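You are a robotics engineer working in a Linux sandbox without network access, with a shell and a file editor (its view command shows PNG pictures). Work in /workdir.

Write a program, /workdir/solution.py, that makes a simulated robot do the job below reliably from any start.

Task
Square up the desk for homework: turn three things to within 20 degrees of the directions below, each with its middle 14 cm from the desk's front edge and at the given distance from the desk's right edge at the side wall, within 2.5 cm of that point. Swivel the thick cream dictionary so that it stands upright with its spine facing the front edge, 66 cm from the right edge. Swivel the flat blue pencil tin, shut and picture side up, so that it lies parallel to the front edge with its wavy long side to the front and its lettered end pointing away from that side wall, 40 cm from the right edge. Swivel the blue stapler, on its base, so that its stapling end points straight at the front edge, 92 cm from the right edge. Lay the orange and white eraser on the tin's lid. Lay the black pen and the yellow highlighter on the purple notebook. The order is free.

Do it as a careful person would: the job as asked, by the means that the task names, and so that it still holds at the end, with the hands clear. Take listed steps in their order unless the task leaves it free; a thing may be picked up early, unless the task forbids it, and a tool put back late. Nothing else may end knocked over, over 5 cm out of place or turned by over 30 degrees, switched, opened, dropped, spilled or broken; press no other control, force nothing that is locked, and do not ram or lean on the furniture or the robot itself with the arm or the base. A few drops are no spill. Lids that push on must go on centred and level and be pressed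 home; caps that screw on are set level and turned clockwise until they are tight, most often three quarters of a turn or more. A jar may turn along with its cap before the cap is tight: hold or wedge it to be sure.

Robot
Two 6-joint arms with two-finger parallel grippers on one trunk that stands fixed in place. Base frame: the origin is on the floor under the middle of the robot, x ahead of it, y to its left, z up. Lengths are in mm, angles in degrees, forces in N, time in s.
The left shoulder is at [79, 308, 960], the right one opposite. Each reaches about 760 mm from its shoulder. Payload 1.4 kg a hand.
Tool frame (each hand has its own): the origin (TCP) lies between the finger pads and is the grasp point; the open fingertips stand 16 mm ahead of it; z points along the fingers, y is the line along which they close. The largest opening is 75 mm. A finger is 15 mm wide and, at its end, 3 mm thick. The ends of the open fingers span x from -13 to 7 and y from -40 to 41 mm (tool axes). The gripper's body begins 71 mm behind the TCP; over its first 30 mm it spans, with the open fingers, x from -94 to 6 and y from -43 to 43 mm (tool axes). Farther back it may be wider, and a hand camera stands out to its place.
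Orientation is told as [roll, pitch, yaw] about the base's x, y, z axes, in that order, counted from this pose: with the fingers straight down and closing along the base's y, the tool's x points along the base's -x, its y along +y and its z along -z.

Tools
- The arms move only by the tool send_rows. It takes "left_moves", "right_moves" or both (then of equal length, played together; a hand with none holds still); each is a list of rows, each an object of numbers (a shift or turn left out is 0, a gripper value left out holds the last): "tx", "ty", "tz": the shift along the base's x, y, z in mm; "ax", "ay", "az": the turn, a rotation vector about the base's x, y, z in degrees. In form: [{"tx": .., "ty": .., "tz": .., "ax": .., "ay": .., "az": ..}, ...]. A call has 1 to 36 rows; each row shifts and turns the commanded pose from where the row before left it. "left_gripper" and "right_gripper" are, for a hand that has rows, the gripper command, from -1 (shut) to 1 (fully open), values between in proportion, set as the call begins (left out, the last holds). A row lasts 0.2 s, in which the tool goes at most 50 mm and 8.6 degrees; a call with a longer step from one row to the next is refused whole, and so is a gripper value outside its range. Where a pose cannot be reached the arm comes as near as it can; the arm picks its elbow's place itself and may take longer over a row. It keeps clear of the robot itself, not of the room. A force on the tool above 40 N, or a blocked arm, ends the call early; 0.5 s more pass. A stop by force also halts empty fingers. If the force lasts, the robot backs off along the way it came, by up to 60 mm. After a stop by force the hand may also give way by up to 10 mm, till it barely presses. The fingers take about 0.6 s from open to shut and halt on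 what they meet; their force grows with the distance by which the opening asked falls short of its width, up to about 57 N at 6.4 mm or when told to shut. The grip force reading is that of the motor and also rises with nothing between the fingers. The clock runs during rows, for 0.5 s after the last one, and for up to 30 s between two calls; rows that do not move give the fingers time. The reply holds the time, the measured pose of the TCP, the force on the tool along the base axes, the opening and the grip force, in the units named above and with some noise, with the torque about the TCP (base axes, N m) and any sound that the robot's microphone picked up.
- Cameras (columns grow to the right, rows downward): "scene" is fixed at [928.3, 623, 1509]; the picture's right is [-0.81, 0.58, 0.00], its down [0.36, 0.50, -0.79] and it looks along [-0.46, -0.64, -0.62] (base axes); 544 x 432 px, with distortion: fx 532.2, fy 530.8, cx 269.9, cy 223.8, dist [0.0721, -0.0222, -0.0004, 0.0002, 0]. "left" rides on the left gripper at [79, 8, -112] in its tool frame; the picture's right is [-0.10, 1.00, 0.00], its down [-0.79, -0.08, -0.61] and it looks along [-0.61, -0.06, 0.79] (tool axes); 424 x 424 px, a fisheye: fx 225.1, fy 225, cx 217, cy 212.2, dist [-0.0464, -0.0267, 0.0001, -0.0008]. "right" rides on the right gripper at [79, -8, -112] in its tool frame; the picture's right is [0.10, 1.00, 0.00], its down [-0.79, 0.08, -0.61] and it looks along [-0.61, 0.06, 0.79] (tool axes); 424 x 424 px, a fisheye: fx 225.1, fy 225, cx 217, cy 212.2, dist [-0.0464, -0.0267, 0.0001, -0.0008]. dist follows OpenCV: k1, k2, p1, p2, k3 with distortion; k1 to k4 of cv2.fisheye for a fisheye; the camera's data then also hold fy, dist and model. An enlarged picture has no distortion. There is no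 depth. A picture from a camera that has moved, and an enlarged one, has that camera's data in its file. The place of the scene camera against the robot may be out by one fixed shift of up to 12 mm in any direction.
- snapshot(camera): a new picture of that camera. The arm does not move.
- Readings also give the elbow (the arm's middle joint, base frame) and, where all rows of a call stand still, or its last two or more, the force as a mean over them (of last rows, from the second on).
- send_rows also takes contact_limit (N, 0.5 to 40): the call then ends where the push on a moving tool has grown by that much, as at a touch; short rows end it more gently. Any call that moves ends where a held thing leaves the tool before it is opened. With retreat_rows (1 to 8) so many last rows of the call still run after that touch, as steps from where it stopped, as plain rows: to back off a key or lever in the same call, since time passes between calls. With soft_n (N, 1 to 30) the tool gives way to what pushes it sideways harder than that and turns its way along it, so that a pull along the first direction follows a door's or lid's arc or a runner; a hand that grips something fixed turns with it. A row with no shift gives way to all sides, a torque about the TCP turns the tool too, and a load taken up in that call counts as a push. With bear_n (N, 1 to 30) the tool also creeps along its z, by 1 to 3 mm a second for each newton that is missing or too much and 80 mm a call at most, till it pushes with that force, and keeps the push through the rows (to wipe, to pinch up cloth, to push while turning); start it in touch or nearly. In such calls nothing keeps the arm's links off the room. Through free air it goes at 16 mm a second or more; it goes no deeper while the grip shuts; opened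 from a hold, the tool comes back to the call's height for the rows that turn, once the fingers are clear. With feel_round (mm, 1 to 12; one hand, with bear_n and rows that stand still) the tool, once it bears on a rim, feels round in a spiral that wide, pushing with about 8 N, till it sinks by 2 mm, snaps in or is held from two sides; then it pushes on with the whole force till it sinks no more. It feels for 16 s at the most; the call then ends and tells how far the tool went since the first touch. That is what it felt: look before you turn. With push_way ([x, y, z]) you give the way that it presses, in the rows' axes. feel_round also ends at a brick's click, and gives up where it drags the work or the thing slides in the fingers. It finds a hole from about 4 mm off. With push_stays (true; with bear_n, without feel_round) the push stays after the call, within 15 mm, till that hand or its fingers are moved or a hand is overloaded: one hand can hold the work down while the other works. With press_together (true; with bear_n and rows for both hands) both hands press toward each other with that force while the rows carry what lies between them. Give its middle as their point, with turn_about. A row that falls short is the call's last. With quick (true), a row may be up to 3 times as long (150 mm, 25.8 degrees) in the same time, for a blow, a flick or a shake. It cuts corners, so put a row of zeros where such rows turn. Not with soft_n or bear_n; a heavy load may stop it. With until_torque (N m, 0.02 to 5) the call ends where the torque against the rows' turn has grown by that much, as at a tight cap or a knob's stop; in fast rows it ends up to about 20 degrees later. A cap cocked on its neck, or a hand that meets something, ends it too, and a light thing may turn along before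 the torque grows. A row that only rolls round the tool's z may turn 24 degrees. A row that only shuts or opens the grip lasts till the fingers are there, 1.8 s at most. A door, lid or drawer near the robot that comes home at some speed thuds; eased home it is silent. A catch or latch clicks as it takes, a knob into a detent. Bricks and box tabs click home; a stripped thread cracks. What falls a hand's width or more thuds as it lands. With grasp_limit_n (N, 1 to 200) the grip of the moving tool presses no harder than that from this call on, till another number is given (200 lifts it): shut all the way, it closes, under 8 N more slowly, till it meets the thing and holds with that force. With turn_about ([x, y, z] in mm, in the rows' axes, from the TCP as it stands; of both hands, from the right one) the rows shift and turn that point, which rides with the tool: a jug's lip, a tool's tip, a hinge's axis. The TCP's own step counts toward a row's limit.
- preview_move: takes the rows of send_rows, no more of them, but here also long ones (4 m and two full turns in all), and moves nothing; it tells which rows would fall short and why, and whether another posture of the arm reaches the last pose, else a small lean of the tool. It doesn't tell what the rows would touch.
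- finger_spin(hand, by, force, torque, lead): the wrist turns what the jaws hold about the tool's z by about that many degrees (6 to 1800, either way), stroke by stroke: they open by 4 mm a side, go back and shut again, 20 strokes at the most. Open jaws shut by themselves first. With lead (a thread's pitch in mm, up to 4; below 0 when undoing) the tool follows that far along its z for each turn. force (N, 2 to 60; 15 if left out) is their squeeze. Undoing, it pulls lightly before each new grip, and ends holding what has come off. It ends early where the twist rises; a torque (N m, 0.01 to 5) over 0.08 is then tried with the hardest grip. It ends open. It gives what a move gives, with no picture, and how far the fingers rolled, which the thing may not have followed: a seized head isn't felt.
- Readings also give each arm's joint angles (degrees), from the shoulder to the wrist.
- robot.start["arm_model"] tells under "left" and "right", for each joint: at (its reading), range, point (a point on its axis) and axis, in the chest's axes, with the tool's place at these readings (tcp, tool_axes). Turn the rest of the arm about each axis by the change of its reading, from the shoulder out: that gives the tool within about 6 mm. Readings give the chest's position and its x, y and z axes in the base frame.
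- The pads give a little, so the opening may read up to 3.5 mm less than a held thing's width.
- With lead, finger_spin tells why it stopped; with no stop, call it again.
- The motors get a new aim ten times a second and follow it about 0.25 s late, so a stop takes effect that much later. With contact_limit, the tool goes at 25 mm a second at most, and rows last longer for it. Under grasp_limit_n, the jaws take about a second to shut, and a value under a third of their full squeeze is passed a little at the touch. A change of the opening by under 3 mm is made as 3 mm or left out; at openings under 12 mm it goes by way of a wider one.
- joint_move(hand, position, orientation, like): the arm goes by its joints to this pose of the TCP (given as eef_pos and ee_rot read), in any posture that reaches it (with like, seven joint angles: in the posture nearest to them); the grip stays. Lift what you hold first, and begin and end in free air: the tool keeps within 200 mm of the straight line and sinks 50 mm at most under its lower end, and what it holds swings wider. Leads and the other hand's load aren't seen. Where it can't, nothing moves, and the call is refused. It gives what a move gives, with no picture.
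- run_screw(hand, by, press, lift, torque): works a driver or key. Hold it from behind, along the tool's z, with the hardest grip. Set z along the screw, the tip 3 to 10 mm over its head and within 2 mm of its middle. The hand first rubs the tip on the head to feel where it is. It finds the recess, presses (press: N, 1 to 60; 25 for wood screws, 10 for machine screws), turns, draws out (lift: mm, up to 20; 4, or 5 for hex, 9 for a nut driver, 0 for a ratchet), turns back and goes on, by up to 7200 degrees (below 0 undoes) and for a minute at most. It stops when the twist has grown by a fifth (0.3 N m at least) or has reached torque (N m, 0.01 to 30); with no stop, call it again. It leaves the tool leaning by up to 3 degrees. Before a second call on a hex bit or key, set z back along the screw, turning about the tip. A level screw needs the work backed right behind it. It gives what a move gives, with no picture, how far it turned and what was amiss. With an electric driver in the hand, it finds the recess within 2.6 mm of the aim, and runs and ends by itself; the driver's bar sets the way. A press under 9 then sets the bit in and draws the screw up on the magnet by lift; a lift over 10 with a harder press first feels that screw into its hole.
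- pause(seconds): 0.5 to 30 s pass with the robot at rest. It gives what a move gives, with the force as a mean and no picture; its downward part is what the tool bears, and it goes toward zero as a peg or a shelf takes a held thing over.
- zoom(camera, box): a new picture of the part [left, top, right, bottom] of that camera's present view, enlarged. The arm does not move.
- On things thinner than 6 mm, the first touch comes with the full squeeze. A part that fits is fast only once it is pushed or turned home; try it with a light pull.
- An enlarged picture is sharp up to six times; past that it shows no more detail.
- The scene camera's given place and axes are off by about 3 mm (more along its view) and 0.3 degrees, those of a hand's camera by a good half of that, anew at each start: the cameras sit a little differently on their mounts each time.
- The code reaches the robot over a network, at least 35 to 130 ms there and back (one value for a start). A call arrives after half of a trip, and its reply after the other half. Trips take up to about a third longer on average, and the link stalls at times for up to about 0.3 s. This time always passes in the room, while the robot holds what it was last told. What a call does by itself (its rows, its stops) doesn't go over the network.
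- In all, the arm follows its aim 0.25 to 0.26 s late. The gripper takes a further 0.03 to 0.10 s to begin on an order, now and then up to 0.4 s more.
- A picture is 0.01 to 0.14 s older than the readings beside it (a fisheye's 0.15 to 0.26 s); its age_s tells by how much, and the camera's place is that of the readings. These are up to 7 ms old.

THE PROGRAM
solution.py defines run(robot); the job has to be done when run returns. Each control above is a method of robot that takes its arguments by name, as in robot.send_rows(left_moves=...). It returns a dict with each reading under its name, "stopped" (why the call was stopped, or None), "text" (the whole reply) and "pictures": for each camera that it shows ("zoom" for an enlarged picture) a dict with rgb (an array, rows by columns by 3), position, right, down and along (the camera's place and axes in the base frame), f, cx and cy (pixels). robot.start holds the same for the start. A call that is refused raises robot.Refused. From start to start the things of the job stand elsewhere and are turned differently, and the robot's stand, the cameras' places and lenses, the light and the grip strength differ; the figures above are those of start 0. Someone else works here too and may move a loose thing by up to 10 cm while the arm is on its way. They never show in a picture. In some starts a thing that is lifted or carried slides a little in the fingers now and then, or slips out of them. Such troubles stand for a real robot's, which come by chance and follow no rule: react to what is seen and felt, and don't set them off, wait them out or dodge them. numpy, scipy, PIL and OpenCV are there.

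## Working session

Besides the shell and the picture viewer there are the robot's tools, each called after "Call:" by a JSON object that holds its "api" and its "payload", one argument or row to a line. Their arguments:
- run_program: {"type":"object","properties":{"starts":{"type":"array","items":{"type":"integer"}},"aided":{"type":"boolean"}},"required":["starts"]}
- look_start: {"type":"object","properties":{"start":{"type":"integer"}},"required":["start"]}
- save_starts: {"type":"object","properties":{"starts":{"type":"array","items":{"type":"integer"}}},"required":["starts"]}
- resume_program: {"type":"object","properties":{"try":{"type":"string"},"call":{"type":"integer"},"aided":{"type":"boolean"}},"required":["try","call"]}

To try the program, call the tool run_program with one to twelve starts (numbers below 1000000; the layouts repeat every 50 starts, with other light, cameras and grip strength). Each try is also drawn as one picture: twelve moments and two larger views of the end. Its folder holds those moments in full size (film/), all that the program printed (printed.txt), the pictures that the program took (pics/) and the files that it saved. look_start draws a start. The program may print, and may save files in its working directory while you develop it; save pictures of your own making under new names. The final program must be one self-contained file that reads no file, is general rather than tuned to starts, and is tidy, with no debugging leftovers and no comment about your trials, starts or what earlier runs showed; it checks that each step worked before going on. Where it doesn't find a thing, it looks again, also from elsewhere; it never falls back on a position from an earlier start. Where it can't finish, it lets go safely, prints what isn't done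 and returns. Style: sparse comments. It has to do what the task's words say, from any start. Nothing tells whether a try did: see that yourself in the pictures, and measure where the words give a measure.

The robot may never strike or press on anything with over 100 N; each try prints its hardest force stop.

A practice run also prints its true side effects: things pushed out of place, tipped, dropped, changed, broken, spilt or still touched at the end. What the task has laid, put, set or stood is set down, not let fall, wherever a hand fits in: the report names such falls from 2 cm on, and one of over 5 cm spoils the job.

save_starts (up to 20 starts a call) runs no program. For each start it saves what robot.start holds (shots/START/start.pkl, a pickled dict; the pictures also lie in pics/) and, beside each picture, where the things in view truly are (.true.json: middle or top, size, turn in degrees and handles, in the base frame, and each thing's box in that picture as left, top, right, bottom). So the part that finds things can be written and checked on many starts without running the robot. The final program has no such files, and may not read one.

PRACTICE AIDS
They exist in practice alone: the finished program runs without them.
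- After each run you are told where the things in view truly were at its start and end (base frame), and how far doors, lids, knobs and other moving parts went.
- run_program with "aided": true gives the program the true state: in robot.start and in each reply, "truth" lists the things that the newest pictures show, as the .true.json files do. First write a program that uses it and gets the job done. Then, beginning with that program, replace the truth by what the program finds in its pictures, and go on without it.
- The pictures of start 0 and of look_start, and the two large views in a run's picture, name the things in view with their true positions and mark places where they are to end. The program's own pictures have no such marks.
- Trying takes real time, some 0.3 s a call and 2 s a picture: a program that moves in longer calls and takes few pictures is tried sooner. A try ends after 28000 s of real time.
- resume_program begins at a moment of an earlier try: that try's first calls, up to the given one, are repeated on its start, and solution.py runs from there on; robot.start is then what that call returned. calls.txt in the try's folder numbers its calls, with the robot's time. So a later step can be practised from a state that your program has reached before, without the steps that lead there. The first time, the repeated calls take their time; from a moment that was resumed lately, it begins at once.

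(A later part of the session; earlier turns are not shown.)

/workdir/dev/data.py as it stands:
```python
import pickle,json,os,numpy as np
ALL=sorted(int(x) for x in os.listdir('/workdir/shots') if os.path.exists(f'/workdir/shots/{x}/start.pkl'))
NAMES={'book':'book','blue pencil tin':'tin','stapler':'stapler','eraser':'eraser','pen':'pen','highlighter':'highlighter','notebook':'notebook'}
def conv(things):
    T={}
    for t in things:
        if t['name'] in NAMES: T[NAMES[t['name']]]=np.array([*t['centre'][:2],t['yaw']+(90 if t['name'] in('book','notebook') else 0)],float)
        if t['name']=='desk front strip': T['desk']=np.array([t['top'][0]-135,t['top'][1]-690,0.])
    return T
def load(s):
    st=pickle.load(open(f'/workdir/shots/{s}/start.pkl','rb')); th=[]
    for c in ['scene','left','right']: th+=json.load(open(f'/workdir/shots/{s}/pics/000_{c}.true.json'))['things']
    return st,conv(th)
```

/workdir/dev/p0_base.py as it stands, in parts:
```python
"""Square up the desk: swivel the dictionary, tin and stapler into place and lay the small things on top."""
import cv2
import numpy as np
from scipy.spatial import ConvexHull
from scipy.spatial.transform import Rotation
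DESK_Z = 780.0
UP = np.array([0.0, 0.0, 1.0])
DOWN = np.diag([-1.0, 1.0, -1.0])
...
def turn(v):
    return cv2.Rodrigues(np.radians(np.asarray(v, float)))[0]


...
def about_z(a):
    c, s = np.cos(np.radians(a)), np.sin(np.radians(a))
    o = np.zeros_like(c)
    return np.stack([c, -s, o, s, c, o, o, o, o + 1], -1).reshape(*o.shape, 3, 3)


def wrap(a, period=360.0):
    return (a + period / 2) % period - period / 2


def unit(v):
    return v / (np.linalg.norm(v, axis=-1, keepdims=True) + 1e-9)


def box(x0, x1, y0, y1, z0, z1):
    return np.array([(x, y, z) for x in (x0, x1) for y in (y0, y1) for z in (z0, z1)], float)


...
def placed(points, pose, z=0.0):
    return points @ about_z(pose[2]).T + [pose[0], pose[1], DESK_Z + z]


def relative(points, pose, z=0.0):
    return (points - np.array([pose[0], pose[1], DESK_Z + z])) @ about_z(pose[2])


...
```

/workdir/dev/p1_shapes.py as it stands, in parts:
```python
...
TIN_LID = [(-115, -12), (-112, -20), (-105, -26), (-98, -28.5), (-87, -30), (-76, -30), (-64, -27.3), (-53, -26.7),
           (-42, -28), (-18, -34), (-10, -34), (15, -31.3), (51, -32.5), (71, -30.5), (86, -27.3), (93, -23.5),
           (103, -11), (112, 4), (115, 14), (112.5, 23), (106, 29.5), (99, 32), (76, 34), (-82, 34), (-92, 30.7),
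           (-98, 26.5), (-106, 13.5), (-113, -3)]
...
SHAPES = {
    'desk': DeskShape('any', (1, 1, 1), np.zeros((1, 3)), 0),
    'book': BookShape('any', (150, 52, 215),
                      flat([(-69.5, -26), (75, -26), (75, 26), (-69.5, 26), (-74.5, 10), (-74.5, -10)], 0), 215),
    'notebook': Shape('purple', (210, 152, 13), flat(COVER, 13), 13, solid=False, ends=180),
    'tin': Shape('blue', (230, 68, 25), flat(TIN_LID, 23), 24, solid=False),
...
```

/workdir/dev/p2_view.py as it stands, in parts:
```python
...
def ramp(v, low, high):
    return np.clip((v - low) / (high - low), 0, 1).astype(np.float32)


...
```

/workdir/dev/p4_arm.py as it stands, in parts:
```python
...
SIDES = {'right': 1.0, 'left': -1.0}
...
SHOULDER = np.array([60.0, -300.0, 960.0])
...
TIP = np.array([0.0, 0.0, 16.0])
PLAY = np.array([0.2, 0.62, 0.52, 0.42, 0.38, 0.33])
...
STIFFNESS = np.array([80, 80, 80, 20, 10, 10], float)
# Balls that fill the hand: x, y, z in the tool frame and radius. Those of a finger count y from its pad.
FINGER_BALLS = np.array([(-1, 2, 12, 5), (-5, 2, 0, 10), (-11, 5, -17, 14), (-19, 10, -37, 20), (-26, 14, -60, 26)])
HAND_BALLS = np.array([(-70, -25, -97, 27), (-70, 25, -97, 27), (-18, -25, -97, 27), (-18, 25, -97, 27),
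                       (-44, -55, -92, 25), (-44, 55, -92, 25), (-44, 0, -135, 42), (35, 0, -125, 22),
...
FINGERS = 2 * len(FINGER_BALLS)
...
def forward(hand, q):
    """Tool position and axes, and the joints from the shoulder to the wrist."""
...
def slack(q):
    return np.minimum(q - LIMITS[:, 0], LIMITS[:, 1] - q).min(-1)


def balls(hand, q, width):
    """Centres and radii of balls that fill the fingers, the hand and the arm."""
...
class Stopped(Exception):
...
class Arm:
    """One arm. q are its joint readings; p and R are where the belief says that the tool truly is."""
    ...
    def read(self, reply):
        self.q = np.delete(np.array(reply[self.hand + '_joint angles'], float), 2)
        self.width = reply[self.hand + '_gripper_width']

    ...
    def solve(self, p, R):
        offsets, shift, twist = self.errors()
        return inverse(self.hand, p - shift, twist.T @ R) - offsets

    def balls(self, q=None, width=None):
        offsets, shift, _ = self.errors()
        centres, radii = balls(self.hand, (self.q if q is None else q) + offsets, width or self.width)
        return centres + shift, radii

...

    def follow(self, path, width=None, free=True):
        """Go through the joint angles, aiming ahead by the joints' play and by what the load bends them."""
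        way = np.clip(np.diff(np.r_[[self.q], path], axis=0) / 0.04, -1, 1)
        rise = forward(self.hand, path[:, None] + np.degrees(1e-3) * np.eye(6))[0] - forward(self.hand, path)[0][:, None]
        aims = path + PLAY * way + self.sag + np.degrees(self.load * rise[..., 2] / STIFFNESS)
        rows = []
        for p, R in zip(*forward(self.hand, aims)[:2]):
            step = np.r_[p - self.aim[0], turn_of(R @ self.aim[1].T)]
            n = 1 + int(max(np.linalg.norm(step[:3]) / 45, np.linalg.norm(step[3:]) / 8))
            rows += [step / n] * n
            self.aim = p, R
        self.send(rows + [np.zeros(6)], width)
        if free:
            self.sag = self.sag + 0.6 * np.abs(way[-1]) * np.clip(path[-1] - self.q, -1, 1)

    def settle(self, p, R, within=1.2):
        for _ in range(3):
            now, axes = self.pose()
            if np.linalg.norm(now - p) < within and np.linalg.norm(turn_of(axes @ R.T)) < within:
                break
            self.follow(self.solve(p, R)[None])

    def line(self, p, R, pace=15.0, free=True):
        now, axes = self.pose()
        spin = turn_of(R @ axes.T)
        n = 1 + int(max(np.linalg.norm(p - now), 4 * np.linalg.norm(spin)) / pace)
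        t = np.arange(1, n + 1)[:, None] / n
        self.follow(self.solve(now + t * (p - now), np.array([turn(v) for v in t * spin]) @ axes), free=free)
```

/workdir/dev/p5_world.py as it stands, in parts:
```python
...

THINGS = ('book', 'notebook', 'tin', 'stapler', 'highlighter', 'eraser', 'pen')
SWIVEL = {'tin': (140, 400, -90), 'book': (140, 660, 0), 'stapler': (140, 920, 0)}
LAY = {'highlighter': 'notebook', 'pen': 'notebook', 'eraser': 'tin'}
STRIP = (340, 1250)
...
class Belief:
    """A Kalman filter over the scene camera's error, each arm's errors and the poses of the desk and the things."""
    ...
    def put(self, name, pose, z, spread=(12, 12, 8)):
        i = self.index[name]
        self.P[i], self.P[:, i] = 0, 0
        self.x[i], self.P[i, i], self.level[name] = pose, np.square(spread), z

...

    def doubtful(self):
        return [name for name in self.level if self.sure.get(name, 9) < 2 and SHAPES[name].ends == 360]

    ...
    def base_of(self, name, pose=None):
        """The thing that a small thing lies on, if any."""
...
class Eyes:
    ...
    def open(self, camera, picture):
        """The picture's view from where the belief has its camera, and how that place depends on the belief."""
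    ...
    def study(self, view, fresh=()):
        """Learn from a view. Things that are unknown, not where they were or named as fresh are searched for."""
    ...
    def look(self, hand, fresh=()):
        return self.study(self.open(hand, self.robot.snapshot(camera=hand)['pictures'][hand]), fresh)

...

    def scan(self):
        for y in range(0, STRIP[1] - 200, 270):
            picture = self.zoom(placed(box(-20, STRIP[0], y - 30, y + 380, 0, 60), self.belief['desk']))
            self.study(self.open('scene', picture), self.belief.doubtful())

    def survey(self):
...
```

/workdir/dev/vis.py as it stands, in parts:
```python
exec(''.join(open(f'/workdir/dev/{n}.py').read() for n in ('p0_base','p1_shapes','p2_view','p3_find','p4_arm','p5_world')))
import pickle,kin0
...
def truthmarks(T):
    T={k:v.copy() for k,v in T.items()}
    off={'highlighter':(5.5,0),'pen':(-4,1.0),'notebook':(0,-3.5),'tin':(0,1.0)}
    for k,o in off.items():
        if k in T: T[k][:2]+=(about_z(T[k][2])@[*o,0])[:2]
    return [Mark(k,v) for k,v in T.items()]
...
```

```bash
cd /workdir/dev && cat > p6_plan.py <<'E'


# ---------------------------------------------------------------- planning
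# A place is x, y, yaw and the height above the desk; a grasp is the tool's pose in the thing's frame.

Grip = namedtuple('Grip', 'along height opening force lift')
GRIPS = {
    'pen': Grip((0,), 0, 36, 20, 16),
    'highlighter': Grip((5,), 0, 42, 20, 16),
    'eraser': Grip((-3,), 0, 46, 15, 16),
    'tin': Grip((-60, 25), 5, 75, 25, 0),
    'stapler': Grip((20, -10, -40, 50), 4, 70, 25, 0),
    'book': Grip((0, -15, 15), 173, 75, 200, 12),
}
HOVER = 55
Plan = namedtuple('Plan', 'name arm grasp route')


def grid(*axes):
    return np.stack(np.meshgrid(*axes, indexing='ij'), -1).reshape(-1, len(axes)).astype(float)


def raised(places, by):
    return places + [0, 0, 0, by]


def spread(points, places):
    """Points of a thing's own frame at each of the places."""
    at = np.stack([places[..., 0], places[..., 1], DESK_Z + places[..., 3]], -1)
    return points @ np.swapaxes(about_z(places[..., 2]), -1, -2) + at[..., None, :]


def tool_at(grasp, places):
    return spread(grasp[0][..., None, :], places)[..., 0, :], about_z(places[..., 2]) @ grasp[1]


def grasps(name):
    grip = GRIPS[name]
    along, flip, lean = grid(grip.along, (0, 180), np.arange(-10, 46, 5)).T
    R = about_z(flip) @ np.array([turn([0, -a, 0]) for a in lean]) @ DOWN
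    tips = np.c_[along, 0 * along + (name == 'tin') * 2, 0 * along + grip.height]
    return (tips - R @ TIP, R), ((lean - 15) / 25) ** 2 + np.abs(along - grip.along[0]) / (15 if name == 'book' else 150)


def footprint(name):
    x, y, _ = SHAPES[name].body[-1]
    points = grid(np.linspace(-x, x, int(x / 5) + 2), np.linspace(-y, y, int(y / 5) + 2), [1])
    if name == 'tin':
        points = points[[cv2.pointPolygonTest(np.float32(TIN_LID), tuple(p[:2]), True) > -4 for p in points]]
    return points


def gaps(points, boxes):
    best = np.full(points.shape[:-1], 500.0)
    for pose, z, corners in boxes:
        local = relative(points, pose, z)
        best = np.minimum(best, np.linalg.norm(local - np.clip(local, corners[0], corners[-1]), axis=-1))
    return best


class Planner:
    def __init__(self, belief, arms):
        self.belief, self.arms = belief, arms

    def boxes(self, names):
        return [(self.belief[name], self.belief.level[name], SHAPES[name].body) for name in names]

    def obstacles(self, without=()):
        desk = self.belief['desk']
        wall, back = box(-2000, 2000, -500, 0, -800, 2000), box(STRIP[0] + 10, 900, 0, 1400, 0, 120)
        trunk = box(-50, 150, -400, 400, 0, 120)
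        return self.boxes(name for name in THINGS if name in self.belief.level and name not in without) + [
            (desk, 0, wall), (desk, 0, back), (np.zeros(3), 0, trunk)]

    def room(self, arm, q, width, touching=()):
        """What clearance the arm has to spare. Its fingers may touch the named things and the desk."""
        centres, radii = arm.balls(q, width)
        gap = gaps(centres, self.obstacles(touching))
        near = self.boxes(touching) + [(self.belief['desk'], 0, box(0, 900, 0, 1400, -40, 0))]
        first = FINGERS if touching else 0
        gap[..., first:] = np.minimum(gap[..., first:], gaps(centres[..., first:, :], near))
        other = next(a for a in self.arms.values() if a is not arm)
        rest, sizes = other.balls(other.home, 75)
        for centre, size in zip(rest[sizes > 25], sizes[sizes > 25]):
            gap = np.minimum(gap, np.linalg.norm(centres - centre, axis=-1) - size - 15)
        return (gap - radii - np.where(np.arange(len(radii)) < FINGERS, 2, 7)).min(-1)

    def strain(self, arm, name, grasp, places, touching):
        """What it costs to hold the thing there, infinite where the arm cannot, and the joint angles."""
        q = arm.solve(*tool_at(grasp, places))
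        free = slack(q)
        cost, ok = np.full(free.shape, np.inf), free > 4
        room = self.room(arm, q[ok], GRIPS[name].opening, touching)
        cost[ok] = np.where(room > 0, 3 * ramp(-free[ok], -24, -4) ** 2 + 4 * ramp(-room, -22, 0) ** 2, np.inf)
        return cost, q

    def visits(self, arm, name, grasp, places, base):
        """Strain for each grasp at each place, with the way down to it."""
        grasp, touching = (grasp[0][:, None], grasp[1][:, None]), self.touching(name, base)
        cost, q = self.strain(arm, name, grasp, places, touching)
        above = raised(places, SHAPES[name].size[2] - GRIPS[name].height + HOVER)
        return cost + 0.3 * self.strain(arm, name, grasp, above, touching)[0], q

    def touching(self, name, base):
        return {name, *self.belief.riders(name), base or name}

    def clear(self, name, places):
        return gaps(spread(footprint(name), places), self.obstacles([name, *self.belief.riders(name)])).min(-1)

    def goals(self, name):
        """The places where the thing may end, and their costs."""
        belief = self.belief
        if name in SWIVEL:
            off = grid(*[np.arange(-14, 15, 7)] * 2, (0, -8, 8), [0])
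            off = off[np.hypot(off[:, 0], off[:, 1]) < 15]
            places, cost = np.r_[belief.on_desk(*SWIVEL[name]), 0] + off, 2 * ((off / 7) ** 2).sum(1)
            gap = self.clear(name, places)
            return places[gap > 4], (cost + 3 * ramp(-gap, -12, -4))[gap > 4]
        base, lane = SHAPES[LAY[name]], 25 if LAY[name] == 'notebook' else 0
        along, side, yaw = grid((0, -20, 20, -40, 40), np.unique([-lane, lane, -1.7 * lane, 1.7 * lane]), np.arange(0, 360, 15)).T
        local = np.c_[(about_z(yaw) @ np.c_[along, side, 0 * side][..., None])[:, :2, 0], yaw, 0 * yaw + base.size[2]]
        margin = (base.body[-1, :2] - np.abs(spread(SHAPES[name].body, local)[..., :2])).min((1, 2))
        cost = 3 * ramp(-margin, -22, 0) + (along / 30) ** 2 + (np.abs(side) - lane) / 15 + np.sin(np.radians(2 * yaw)) ** 2 / 2
        pose = belief[LAY[name]]
        places = np.c_[placed(local[:, :3] * [1, 1, 0], pose)[:, :2], yaw + pose[2], local[:, 3]]
        others = self.obstacles([name, LAY[name]])
        ok = (margin > -6) & (gaps(spread(footprint(name), places), others).min(-1) > 12)
        return places[ok], cost[ok]

    def stops(self, name):
        """Free places on the desk near the thing."""
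        start = self.belief.place(name) * [1, 1, 1, 0]
        off = grid(*[np.arange(-160, 161, 40)] * 2, (0, -25, 25, -50, 50, -90, 90), [0])
        places = start + off
        inside = relative(spread(SHAPES[name].body, places), self.belief['desk'])[..., 0].min(-1) > 10
        ok = inside & (self.clear(name, places) > 20) & (np.abs(off).sum(1) > 0)
        return places[ok], np.linalg.norm(off, axis=1)[ok] / 60

    def route(self, arm, name, grasp, start, goal, base):
        """Places through which the thing can go, close to the desk, or None."""
        goal = np.r_[goal[:2], start[2] + wrap(goal[2] - start[2]), goal[3]]
        touching = self.touching(name, base) | self.touching(name, self.belief.base_of(name))
        need = min(6.0, self.clear(name, np.array([start, goal]) * [1, 1, 1, 0] + [0, 0, 0, max(start[3], goal[3])]).min() - 1)
        lift, t = GRIPS[name].lift, np.linspace(0, 1, 25)[:, None]
        floor = max(self.belief.level[name], goal[3])
        bends = grid(*[np.arange(-120, 121, 40)] * 2, np.array([0, -0.5, 0.5]) * (goal[2] - start[2]), [0])
        bends = bends[np.argsort(np.linalg.norm(bends, axis=1), kind='stable')]
        for height in [floor + lift] + [SHAPES['tin'].size[2] + lift] * (name in LAY):
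            for batch in np.split(bends, [1, 20, 70]):
                routes = start + t * (goal - start) + np.sin(np.pi * t) * batch[:, None]
                routes[..., 3] = height
                on_desk = relative(spread(np.zeros((1, 3)), routes), self.belief['desk'])[..., 0, 0]
                routes = routes[(on_desk.min(1) > min(30, on_desk[0, 0] - 1)) & (self.clear(name, routes).min(1) > need)]
                cost, q = self.strain(arm, name, grasp, routes, touching)
                ok = np.isfinite(cost).all(1) & (np.abs(np.diff(q, axis=1)).max((1, 2), initial=0) < 40)
                if ok.any():
                    return np.r_[[start], routes[np.argmax(ok)], [goal]]
        return None

    def plans(self, name, places, costs, base=None, held=None):
        """Ways to bring the thing to one of the places with one grasp, the best first."""
        start, options = self.belief.place(name), []
        for arm in [held.arm] if held else self.arms.values():
            (p, R), cost = (tuple(a[None] for a in held.grasp), np.zeros(1)) if held else grasps(name)
            if held:
                first = arm.q[None, None]
            else:
                extra, first = self.visits(arm, name, (p, R), start[None], self.belief.base_of(name))
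                ok = np.isfinite(extra[:, 0])
                p, R, cost, first = p[ok], R[ok], (cost + extra[:, 0])[ok], first[ok]
            extra, last = self.visits(arm, name, (p, R), places, base)
            travel = np.abs(last - first).max(-1, initial=0)
            total = np.where(travel < 170, cost[:, None] + costs + extra + travel / 90, np.inf)
            best = [np.unravel_index(i, total.shape) for i in np.argsort(total, None)[:400]]
            options += [(total[g, k], arm, (p[g], R[g]), k) for g, k in best if np.isfinite(total[g, k])]
        tried = []
        for _, arm, grasp, k in sorted(options, key=lambda option: option[0]):
            key = np.r_[places[k], grasp[0], 100 * grasp[1][:, 0], 100 * SIDES[arm.hand]]
            if len(tried) < 10 and all(np.abs(key - old).max() > 24 for old in tried):
                tried.append(key)
                route = self.route(arm, name, grasp, start, places[k], base)
                if route is not None:
                    yield Plan(name, arm, grasp, route)

    def direct(self, name, held=None):
        return next(self.plans(name, *self.goals(name), LAY.get(name), held), None)

    def halfway(self, name):
        """A move to a place from which a second grasp can finish the job."""
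        goals, costs = self.goals(name)
        places, way = self.stops(name)
        onward = np.full(len(places), np.inf)
        for arm in self.arms.values():
            (p, R), cost = grasps(name)
            cost = cost + (self.visits(arm, name, (p, R), goals, LAY.get(name))[0] + costs).min(1, initial=np.inf)
            ok = np.isfinite(cost)
            extra = self.visits(arm, name, (p[ok], R[ok]), places, None)[0]
            onward = np.minimum(onward, (cost[ok, None] + extra).min(0, initial=np.inf))
        ok = np.isfinite(onward)
        return next((plan for plan in self.plans(name, places[ok], (way + onward)[ok])
                     if self.supposing(name, plan.route[-1], name)), None)

    def supposing(self, name, place, job):
        """Whether the job could be done with the named thing at that place, or gone."""
        belief = self.belief
        x, level = belief.x.copy(), dict(belief.level)
        belief.move(name, place)
        try:
            return self.direct(job) is not None
        finally:
            belief.x, belief.level = x, level

    def make_room(self, job, names):
        """A move of one of the named things that frees the way for the job."""
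        for name in names:
            if name not in (job, LAY.get(job)) and self.supposing(name, np.array([-2000.0, 0, 0, 0]), job):
                places, cost = self.stops(name)
                ends = [self.belief[job]] + ([self.belief.on_desk(*SWIVEL[job])] if job in SWIVEL else [])
                gap = gaps(spread(footprint(name), places), [(pose, 0, SHAPES[job].body) for pose in ends]).min(-1)
                for plan in self.plans(name, places, cost + 10 * ramp(-gap, -110, -20)):
                    if self.supposing(name, plan.route[-1], job):
                        return plan
        return None

    def way(self, arm, goal, width):
        """Joint angles that take the empty hand to the goal through free air, or None."""
        nodes = [arm.q, goal, arm.home]
        for p, R in (arm.pose(arm.q), arm.pose(goal)):
            inward = unit((SHOULDER * [1, SIDES[arm.hand], 1] - p) * [1, 1, 0])
            lifted = np.array([p + up * UP + back * inward for up, back in grid((50, 120, 190, 260), (0, 70, 150))])
            q = arm.solve(lifted, np.broadcast_to(R, (len(lifted), 3, 3)))
            nodes += list(q[slack(q) > 4])
        nodes, t = np.array(nodes), np.linspace(0, 1, 24)[:, None]
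        need = min(3.0, self.room(arm, nodes[:2], width).min() - 3)
        for count in (2, len(nodes)):
            i, j = np.triu_indices(count, 1)
            room = self.room(arm, nodes[i, None] + t * (nodes[j] - nodes[i])[:, None], width)
            crowding = ramp(-room, -30, 0).mean(1)
            length = (np.abs(nodes[j] - nodes[i]) @ [3, 3, 3, 1, 1, 0.5] + 10) * (1 + 6 * crowding)
            graph = np.zeros((count, count))
            graph[i, j] = np.where(room.min(1) > need, length, 0)
            _, before = shortest_path(graph, directed=False, indices=1, return_predecessors=True)
            if before[0] >= 0 and (count > 2 or room.min() > min(20.0, room[0, 0] - 2, room[0, -1] - 2)):
                chain = [0]
                while chain[-1] != 1:
                    chain.append(before[chain[-1]])
                return nodes[chain]
        return None
E
cat > p7_work.py <<'E'


# ---------------------------------------------------------------- doing the job

ORDER = ('highlighter', 'pen', 'tin', 'eraser', 'book', 'stapler')


class Worker:
    def __init__(self, robot):
        self.belief = Belief()
        self.arms = {hand: Arm(robot, hand, self.belief) for hand in SIDES}
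        self.eyes = Eyes(robot, self.belief, self.arms)
        self.planner = Planner(self.belief, self.arms)
        self.fixes = dict.fromkeys(ORDER, 0)

    def travel(self, arm, goal, width):
        for other in self.arms.values():
            if other is not arm:
                self.rest(other)
        way = self.planner.way(arm, goal, max(width, arm.width))
        if way is None:
            raise Stopped('no free way')
        arm.follow(arm.through(way), width)

    def rest(self, arm):
        if np.abs(arm.q - arm.home).max() > 3:
            way = self.planner.way(arm, arm.home, arm.width)
            if way is None:
                raise Stopped('no free way back')
            arm.follow(arm.through(way))

    def unchanged(self, places, name):
        """Whether everything is still about where a plan for the named thing assumed it."""
        for other, place in places.items():
            if other not in self.belief.level:
                return False
            off = self.belief.place(other) - place
            if max(np.hypot(*off[:2]), abs(wrap(off[2], 360 if other == name else 180))) > (12 if other == name else 20):
                return False
        return True

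    def approach(self, plan):
        """Bring the open fingers round the thing, looking on the way. False if the plan no longer holds."""
        name, arm, grip, belief = plan.name, plan.arm, GRIPS[plan.name], self.belief
        places = {other: belief.place(other) for other in THINGS if other in belief.level}
        depth = SHAPES[name].size[2] - grip.height

        def tool(lift):
            return tool_at(plan.grasp, raised(belief.place(name), lift))

        def confirmed():
            seen = self.eyes.look(arm.hand, [name])
            if name not in seen:
                belief.level.pop(name, None)
            elif SHAPES[name].ends == 180:
                belief.x[belief.index[name][2]] = places[name][2] + wrap(belief[name][2] - places[name][2], 180)
            return self.unchanged(places, name)

        self.travel(arm, arm.solve(*tool(depth + HOVER)), grip.opening)
        if not confirmed():
            return False
        arm.line(*tool(depth + 12))
        if not confirmed():
            return False
        arm.settle(*tool(depth + 12))
        for lift in (depth - 12, 0) if grip.height else (-5,):
            p, R = tool(lift)
            arm.line(p, R, 8, free=False)
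            if arm.pose()[0][2] - p[2] > (7 if grip.height else 12):
                raise Stopped('the fingers landed on something')
        self.eyes.look(arm.hand)
        return self.unchanged(places, name)

    def weigh(self, arm, p, R):
        """Lift to that pose, adding to the load that the arm allows for until it gets there."""
        for _ in range(6):
            arm.line(p, R, 5, free=False)
            short = p[2] - arm.pose()[0][2]
            if abs(short) < 3:
                break
            arm.load = np.clip(arm.load + 0.8 * short / arm.give(), 0, 18)

    def carry(self, plan, width):
        """Take the held thing along its route, up to where it is to be lowered."""
        name, arm, route = plan.name, plan.arm, plan.route[:-1]
        if name == 'book':
            self.weigh(arm, *tool_at(plan.grasp, route[1]))
        route = raised(route[1:], 0 if GRIPS[name].lift else -1.5)
        way = np.r_[[arm.q], arm.solve(*tool_at(plan.grasp, route))]
        try:
            if GRIPS[name].lift:
                arm.follow(arm.through(way[:2], 10), free=False)
            arm.follow(arm.through(way[1:], 16 if name in LAY else 9), free=False)
        finally:
            self.belief.move(name, self.held_place(plan))
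        if arm.width < width - 5:
            raise Stopped('it slipped out')

    def held_place(self, plan):
        p, R = plan.arm.pose()
        axes = R @ plan.grasp[1].T
        at = p - axes @ plan.grasp[0]
        return np.array([at[0], at[1], np.degrees(np.arctan2(axes[1, 0], axes[0, 0])), 0.0])

    def shift(self, plan):
        name, arm, grip, belief = plan.name, plan.arm, GRIPS[plan.name], self.belief
        if not self.approach(plan):
            return
        base = belief.base_of(name, plan.route[-1, :3])
        goal, target = plan.route[-1], belief.place(base) if base else None
        arm.grip(0, grip.force)
        width = arm.width
        if not 0.55 * SHAPES[name].size[1] < width < SHAPES[name].size[1] + 6:
            raise Stopped('the fingers did not close on it')
        belief.held = name
        route = self.planner.route(arm, name, plan.grasp, belief.place(name), goal, base)
        plan = plan if route is None else plan._replace(route=route)
        for _ in range(3):
            self.carry(plan, width)
            if not base:
                break
            self.eyes.look(arm.hand, [base])
            if base not in belief.level:
                self.eyes.scan()
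            if base not in belief.level or self.unchanged({base: target}, None):
                break
            target, again = belief.place(base), self.planner.direct(name, plan)
            if again is None:
                break
            plan = again

    def let_go(self, plan):
        """Set down what the hand holds, open it, lift it clear and look at the result."""
        name, arm, grip, belief = plan.name, plan.arm, GRIPS[plan.name], self.belief
        if belief.held and arm.width > 0.4 * SHAPES[name].size[1]:
            place = self.held_place(plan)
            base = belief.base_of(name, place[:3])
            place[3] = SHAPES[base].size[2] if base else 0
            belief.move(name, place)
            if grip.lift:
                arm.line(*tool_at(plan.grasp, raised(place, -4)), 5, free=False)
            if arm.load:
                arm.load = 0.0
                arm.follow(arm.through(np.array([arm.q, arm.q])), free=False)
        if belief.held:
            for moved in (name, *belief.riders(name)):
                belief.put(moved, belief[moved], belief.level[moved], (5, 5, 4))
        belief.held, arm.load = None, 0.0
        if arm.width < grip.opening - 4:
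            arm.grip(grip.opening)
        p, R = arm.pose()
        top = DESK_Z + belief.level.get(name, 0) + SHAPES[name].size[2] + 45 - (R @ TIP)[2]
        if p[2] < top - 15:
            arm.line(np.r_[p[:2], top], R, 10)
            self.eyes.look(arm.hand, [name])

    def miss(self, name):
        """How far a thing is from where the task wants it, as a share of what the task allows."""
        belief = self.belief
        if name not in belief.level or LAY.get(name, name) not in belief.level:
            return np.inf
        if name in LAY:
            base = SHAPES[LAY[name]]
            off = np.abs(relative(placed(np.zeros(3), belief[name]), belief[LAY[name]])[:2])
            return (off / (base.body[-1, :2] - 8)).max() if belief.level[name] else np.inf
        off = belief[name] - belief.on_desk(*SWIVEL[name])
        return max(np.hypot(*off[:2]) / 25, abs(wrap(off[2])) / 20)

    def undone(self):
        return [name for name in ORDER if self.miss(name) > (0.85 if name in LAY else min(0.45 + 0.15 * self.fixes[name], 0.9))]

    def choose(self):
        known = [name for name in ORDER if name in self.belief.level and LAY.get(name, name) in self.belief.level]
        jobs = [name for name in self.undone() if name in known]
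        movable = jobs + [name for name in known if name not in jobs]
        for method in (self.planner.direct, self.planner.halfway, lambda job: self.planner.make_room(job, movable)):
            for name in jobs:
                plan = method(name)
                if plan:
                    return plan
        return None

    def find(self):
        """Look for things whose place is unknown: with the scene camera, then from above the front edge."""
        def lost():
            return any(name not in self.belief.level for name in THINGS)

        if lost():
            for arm in self.arms.values():
                self.rest(arm)
            self.eyes.scan()
        for hand, y in (('right', 480), ('right', 220), ('left', 700), ('left', 1000)):
            if not lost():
                break
            arm = self.arms[hand]
            q = arm.solve(np.r_[self.belief.on_desk(20, y)[:2], 1050], DOWN)
            if slack(q) > 4 and self.planner.room(arm, q, 75) > 10:
                self.travel(arm, q, 75)
                self.eyes.look(hand)

    def run(self):
        self.eyes.survey()
        checked = False
        for _ in range(30):
            self.find()
            plan = self.choose()
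            if plan is None:
                if checked:
                    break
                for arm in self.arms.values():
                    self.rest(arm)
                self.eyes.scan(ORDER)
                checked = True
                continue
            checked = False
            try:
                self.shift(plan)
                self.fixes[plan.name] += self.belief.held is not None
            except Stopped as trouble:
                print(f'{plan.name}: {trouble}')
            self.let_go(plan)
        for arm in self.arms.values():
            self.rest(arm)
        left = [name for name in ORDER if self.miss(name) > 1]
        print('Not done: ' + ', '.join(left) if left else 'Done.')


def run(robot):
    Worker(robot).run()
E
python - <<'E'
s=open('p0_base.py').read()
s=s.replace("import cv2\n","from collections import namedtuple\n\nimport cv2\n").replace("from scipy.spatial import ConvexHull","from scipy.sparse.csgraph import shortest_path\nfrom scipy.spatial import ConvexHull")
open('p0_base.py','w').write(s)
s=open('p4_arm.py').read()
s=s.replace('''        rise = forward(self.hand, path[:, None] + np.degrees(1e-3) * np.eye(6))[0] - forward(self.hand, path)[0][:, None]
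        aims = path + PLAY * way + self.sag + np.degrees(self.load * rise[..., 2] / STIFFNESS)
''','''        if slack(path).min() < 0.5:
            raise Stopped('out of reach')
        aims = path + PLAY * way + self.sag + np.degrees(self.load * self.levers(path) / STIFFNESS)
''').replace('''    def follow(self''','''    def levers(self, q):
        """The lever in metres that a weight in the hand has about each joint."""
        turned = forward(self.hand, q[..., None, :] + np.degrees(1e-3) * np.eye(6))[0]
        return turned[..., 2] - forward(self.hand, q)[0][..., 2:]

    def give(self):
        """How far the hand sinks for each newton of load."""
        return 1000 * np.sum(self.levers(self.q) ** 2 / STIFFNESS)

    def through(self, way, pace=32.0):
        """Evenly paced joint angles along a chain of them."""
        p, R, _ = forward(self.hand, way)
        steps = np.maximum(np.linalg.norm(np.diff(p, axis=0), axis=1), np.abs(np.diff(way, axis=0)) @ [6, 5, 4, 3, 3, 4] / 1.5)
        run = np.r_[0, np.cumsum(steps + 1e-6)]
        marks = np.linspace(0, run[-1], 2 + int(run[-1] / pace))[1:]
        return np.stack([np.interp(marks, run, joint) for joint in way.T], 1)

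    def follow(self''')
open('p4_arm.py','w').write(s)
s=open('p5_world.py').read()
s=s.replace('''    def doubtful(self):''','''    def place(self, name):
        return np.r_[self[name], self.level[name]]

    def riders(self, name):
        return [other for other in LAY if self.level.get(other) and self.base_of(other) == name]

    def move(self, name, place):
        """Put the thing, with whatever lies on it, at that place."""
        for rider in self.riders(name):
            swivel = place[2] - self[name][2]
            self.x[self.index[rider]] = place[:3] + about_z(swivel) @ (self[rider] - self[name])
        self.x[self.index[name]], self.level[name] = place[:3], place[3]

    def doubtful(self):''').replace("def scan(self):","def scan(self, fresh=()):").replace("self.study(self.open('scene', picture), self.belief.doubtful())","self.study(self.open('scene', picture), [*fresh, *self.belief.doubtful()])")
open('p5_world.py','w').write(s)
E
sed -i "s/'p5_world')/'p5_world','p6_plan','p7_work')/" vis.py
cat > t14.py <<'E'
from vis import *
import sys,time
class R0:
    def __init__(s,st): s.start=st
for s in [int(a) for a in sys.argv[1:]] or [a for a in ALL if a<50]:
    st,T=load(s); w=Worker(R0(st)); b=w.belief; t0=time.time()
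    for m in truthmarks(T): b.put(m.name,m.pose,0); b.sure[m.name]=3
    out=[]
    for k in range(12):
        plan=w.choose()
        if plan is None: break
        a=plan.arm; g=GRIPS[plan.name]; up=SHAPES[plan.name].size[2]-g.height+HOVER
        for o in w.arms.values():
            if o is not a: o.q=o.home
        way=w.planner.way(a,a.solve(*tool_at(plan.grasp,raised(plan.route[0],up))),g.opening)
        lean=np.degrees(np.arccos(-plan.grasp[1][2,2])); bend=np.linalg.norm((plan.route[13]-(plan.route[0]+plan.route[-1])/2)[:3])
        b.move(plan.name,plan.route[-1]); w.fixes[plan.name]+=1; a.q=a.solve(*tool_at(plan.grasp,raised(plan.route[-1],up)))
        out.append(f"{plan.name[:4]}:{a.hand[0]}{lean:.0f}"+(f" bend{bend:.0f}" if bend>1 else '')+(f" miss{w.miss(plan.name):.1f}" if w.miss(plan.name)>(.7 if plan.name in LAY else .1) else '')+(' NOWAY' if way is None else '+'*(len(way)-2)))
    print(s,', '.join(out),w.undone() or '',round(time.time()-t0))
E
python t14.py
```

```text
0 high:r20, pen:r20 bend57, tin:r15, eras:r20, stap:l15 ['book'] 1
1 high:r15, pen:r20 bend40, tin:r5, eras:r25, book:r45+, stap:l15  1
2 high:r20, pen:r25, tin:r15, eras:r20, stap:l25 ['book'] 1
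3 high:r25, pen:r30 bend69, tin:l45 miss0.6+, eras:r25, stap:l20 ['book'] 1
4 high:r30, pen:r35 bend63, tin:l45 bend40 miss0.6+, eras:r30 ['book', 'stapler'] 1
5 high:r35, pen:r35 bend40, eras:r30+, stap:l25, tin:r10 miss3.4, tin:r30 ['book'] 1
6 high:r15, pen:r25 bend63, tin:r20, eras:r20 ['book', 'stapler'] 1
7 high:r5, pen:r15 bend144, tin:l25+, eras:r20, book:l35, stap:l15+  1
8 high:r30, pen:r35 bend40, stap:l35, tin:r5 miss3.4, tin:r30 ['eraser', 'book'] 1
9 high:r15, pen:r20 bend60, tin:r25 miss0.4, eras:r45++, stap:l15, book:r45 miss2.1, book:l40  1
10 high:r20, stap:l45 ['pen', 'tin', 'eraser', 'book'] 1
11 high:r5, pen:r20, tin:r5, eras:r5 bend57++, book:r45+, stap:l15  1
12 high:r25, pen:r25, tin:l45 miss0.4+, stap:l20+ ['eraser', 'book'] 1
13 high:r0, pen:r30, tin:l35 NOWAY, eras:r20, book:l35, stap:l15+  1
14 high:r20, tin:r15, eras:r5, stap:l40, pen:r0 missinf, pen:r25 bend40 ['book'] 1
15 high:r30, pen:r30 bend57, stap:l20, tin:r20 miss1.2, tin:r10, eras:r15 ['book'] 1
16 high:r20, pen:r20 bend40, tin:r15, eras:r15, stap:l25 ['book'] 1
17 high:r15, pen:r20 bend57, tin:l30++, eras:r15, book:l35, stap:l15+  1
19 high:r20, tin:r20, eras:r20, stap:l30, pen:r0 missinf, pen:r20 bend119 ['book'] 1
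```

```bash
cd /workdir/dev && python - <<'E'
s=open('p4_arm.py').read()
a=s.index("FINGER_BALLS ="); b=s.index("HAND_BALLS")
s=s[:a]+'''FINGER_BALLS = np.array([(-1, 1.5, 13.5, 3.5), (-9, 3, 4, 5), (1, 3, 4, 5), (-16, 6, -9, 8), (-2, 6, -9, 8),
                         (-24, 10, -28, 13), (-6, 10, -28, 13), (-26, 14, -58, 25)])
'''+s[b:]
open('p4_arm.py','w').write(s)
s=open('p6_plan.py').read()
a=s.index("Grip = "); b=s.index("def grid")
s=s[:a]+'''# Where the fingertips may go (along, across and up the thing; the first is best), their opening and force,
# and how high the thing is carried; what is not lifted slides.
Grip = namedtuple('Grip', 'along across height opening force lift')
GRIPS = {
    'pen': Grip((0,), (0, -3, 3), (0,), 27, 20, 16),
    'highlighter': Grip((5,), (0, -4, 4), (0,), 36, 20, 16),
    'eraser': Grip((-3,), (0, -4, 4), (0,), 41, 15, 16),
    'tin': Grip((-60, 25, 70), (2,), (5,), 75, 25, 0),
    'stapler': Grip((20, -10, -40, 50), (0,), (4,), 62, 25, 0),
    'book': Grip((0, -12, 12, -24, 24), (0,), (175, 150), 75, 200, 12),
}
HOVER = 55
Plan = namedtuple('Plan', 'name arm grasp route cost')


'''+s[b:]
s=s.replace('''    return places + [0, 0, 0, by]
''','''    return places + np.multiply.outer(by, [0, 0, 0, 1])


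def depth(name, grasp):
    """How far the fingertips reach below the thing's top."""
    return SHAPES[name].size[2] - (grasp[0] + grasp[1] @ TIP)[..., 2]
''')
a=s.index("def grasps"); b=s.index("def footprint")
s=s[:a]+'''def grasps(name):
    grip = GRIPS[name]
    options = grid(grip.along, grip.across, grip.height, (0, 180), np.arange(-10, 86 if name == 'book' else 46, 5))
    tips, flip, lean = options[:, :3], options[:, 3], options[:, 4]
    R = about_z(flip) @ np.array([turn([0, -a, 0]) for a in lean]) @ DOWN
    cost = np.abs(tips - tips[0]) @ [0.06 if name == 'book' else 0.006, 0.3, 0.02]
    return (tips - R @ TIP, R), cost + ((lean - 15) / (45 if name == 'book' else 25)) ** 2


'''+s[b:]
s=s.replace("raised(places, SHAPES[name].size[2] - GRIPS[name].height + HOVER)","raised(places, depth(name, grasp) + HOVER)")
s=s.replace('''        for height in [floor + lift] + [SHAPES['tin'].size[2] + lift] * (name in LAY):
            for batch in np.split(bends, [1, 20, 70]):
''','''        for batch in np.split(bends, [1, 20, 70]):
            for height in [floor + lift] + [SHAPES['tin'].size[2] + lift] * (name in LAY):
''')
s=s.replace("for _, arm, grasp, k in sorted","for cost, arm, grasp, k in sorted").replace("yield Plan(name, arm, grasp, route)","yield Plan(name, arm, grasp, route, cost)")
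open('p6_plan.py','w').write(s)
s=open('p7_work.py').read()
s=s.replace('''        depth = SHAPES[name].size[2] - grip.height
''','''        top = depth(name, plan.grasp)
''').replace("tool(depth + ","tool(top + ").replace("(depth - 12, 0) if grip.height else (-5,)","(top - 12, 0) if name in SWIVEL else (-5,)").replace("(7 if grip.height else 12)","(7 if name in SWIVEL else 12)")
a=s.index("        for method in (self.planner.direct"); b=s.index("    def find")
s=s[:a]+'''        awkward = {}
        for name in jobs:
            awkward[name] = plan = self.planner.direct(name)
            if plan and (plan.cost < 6 or self.fixes[name] > 1):
                return plan
        for name in jobs:
            plans = [plan for plan in (awkward[name], self.planner.halfway(name)) if plan]
            if plans:
                return min(plans, key=lambda plan: plan.cost)
        return next(filter(None, (self.planner.make_room(name, movable) for name in jobs)), None)

'''+s[b:]
open('p7_work.py','w').write(s)
E
sed -i "s/up=SHAPES\[plan.name\].size\[2\]-g.height+HOVER/up=depth(plan.name,plan.grasp)+HOVER/; s/{lean:.0f}\"/{lean:.0f}({plan.cost:.0f})\"/" t14.py; python t14.py
```

```text
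0 high:r20(1), pen:r20(2), tin:r15(3), eras:r20(1), book:r65(4)+, stap:l15(0)  1
1 high:r15(1), pen:r25(3), tin:r5(1), eras:r25(1), book:r50(2)+, stap:l15(1)  1
2 high:r20(1), pen:r25(5), tin:r15(4), eras:r20(1), book:l50(2), stap:l25(1)+  1
3 high:r25(2), eras:r35(1), book:r70(4)++, stap:l20(1), pen:r15(7) missinf, pen:r15(7) missinf, pen:r40(8), tin:r25(8) miss2.6, tin:r10(6) miss0.3  2
4 high:r30(1), pen:r35(3), eras:r30(4)+, book:r70(4)+, tin:l40(5) miss2.3++, tin:r30(4) miss0.3 ['stapler'] 1
5 high:r35(2), eras:r30(2)+, book:r60(3)+, stap:l25(1), pen:r5(5) missinf, pen:r40(6), tin:r20(4) miss1.2, tin:r10(3)  1
6 high:r15(1), pen:r25(3), tin:r20(4), eras:r20(4), book:r85(5)+ ['stapler'] 1
7 high:r5(1), pen:r15(2), tin:l25(1)+, eras:r20(0), book:l40(1), stap:l15(1)+  1
8 high:r30(1), stap:l35(3), pen:r15(7) missinf, pen:r15(7) missinf, pen:r35(7), tin:r5(8) miss3.4, tin:r30(2), book:r55(9) miss1.3+, book:l40(2), eras:r40(3)  3
9 high:r15(1), pen:r25(6), book:r65(4), tin:r5(5)++, eras:r40(2)+, stap:l15(1)  1
10 high:r20(1), book:r80(4)+, eras:r30(3)+, stap:l45(6), pen:r20(8), tin:l35(9) miss1.7++, tin:r25(3) miss1.7, tin:r35(2)  2
11 high:r5(1), pen:r20(2), tin:r5(1), eras:r5(1) bend57++, book:r50(2)+, stap:l15(1)  1
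12 high:r25(2), pen:r25(5), eras:r35(1), book:r80(4)+, stap:l20(1), tin:r20(6) miss1.7, tin:r30(4) miss0.3  1
13 high:r0(1), tin:l35(2) NOWAY, eras:r20(1), book:l40(1), stap:l15(1)+, pen:r10(5) missinf, pen:r40(5)  1
14 high:r20(1), pen:r20(5), tin:r15(2), eras:r5(1), book:r65(4)+, stap:l40(3)  1
15 high:r30(1), pen:r30(2), stap:l20(1), tin:r20(4) miss1.2, tin:r10(3), eras:r15(6), book:r50(8) miss1.3+, book:l45(2)  3
16 high:r20(2), pen:r20(4), tin:r15(3), eras:r20(1), stap:l25(1), book:r65(7) miss4.5, book:l65(4)+  2
17 high:r15(1), pen:r15(1)+, tin:l30(1)+, eras:r15(1), book:l40(1), stap:l15(1)  1
19 high:r20(1), pen:r20(5), tin:r20(4), eras:r20(0), book:r65(4)+, stap:l30(2)  1
```

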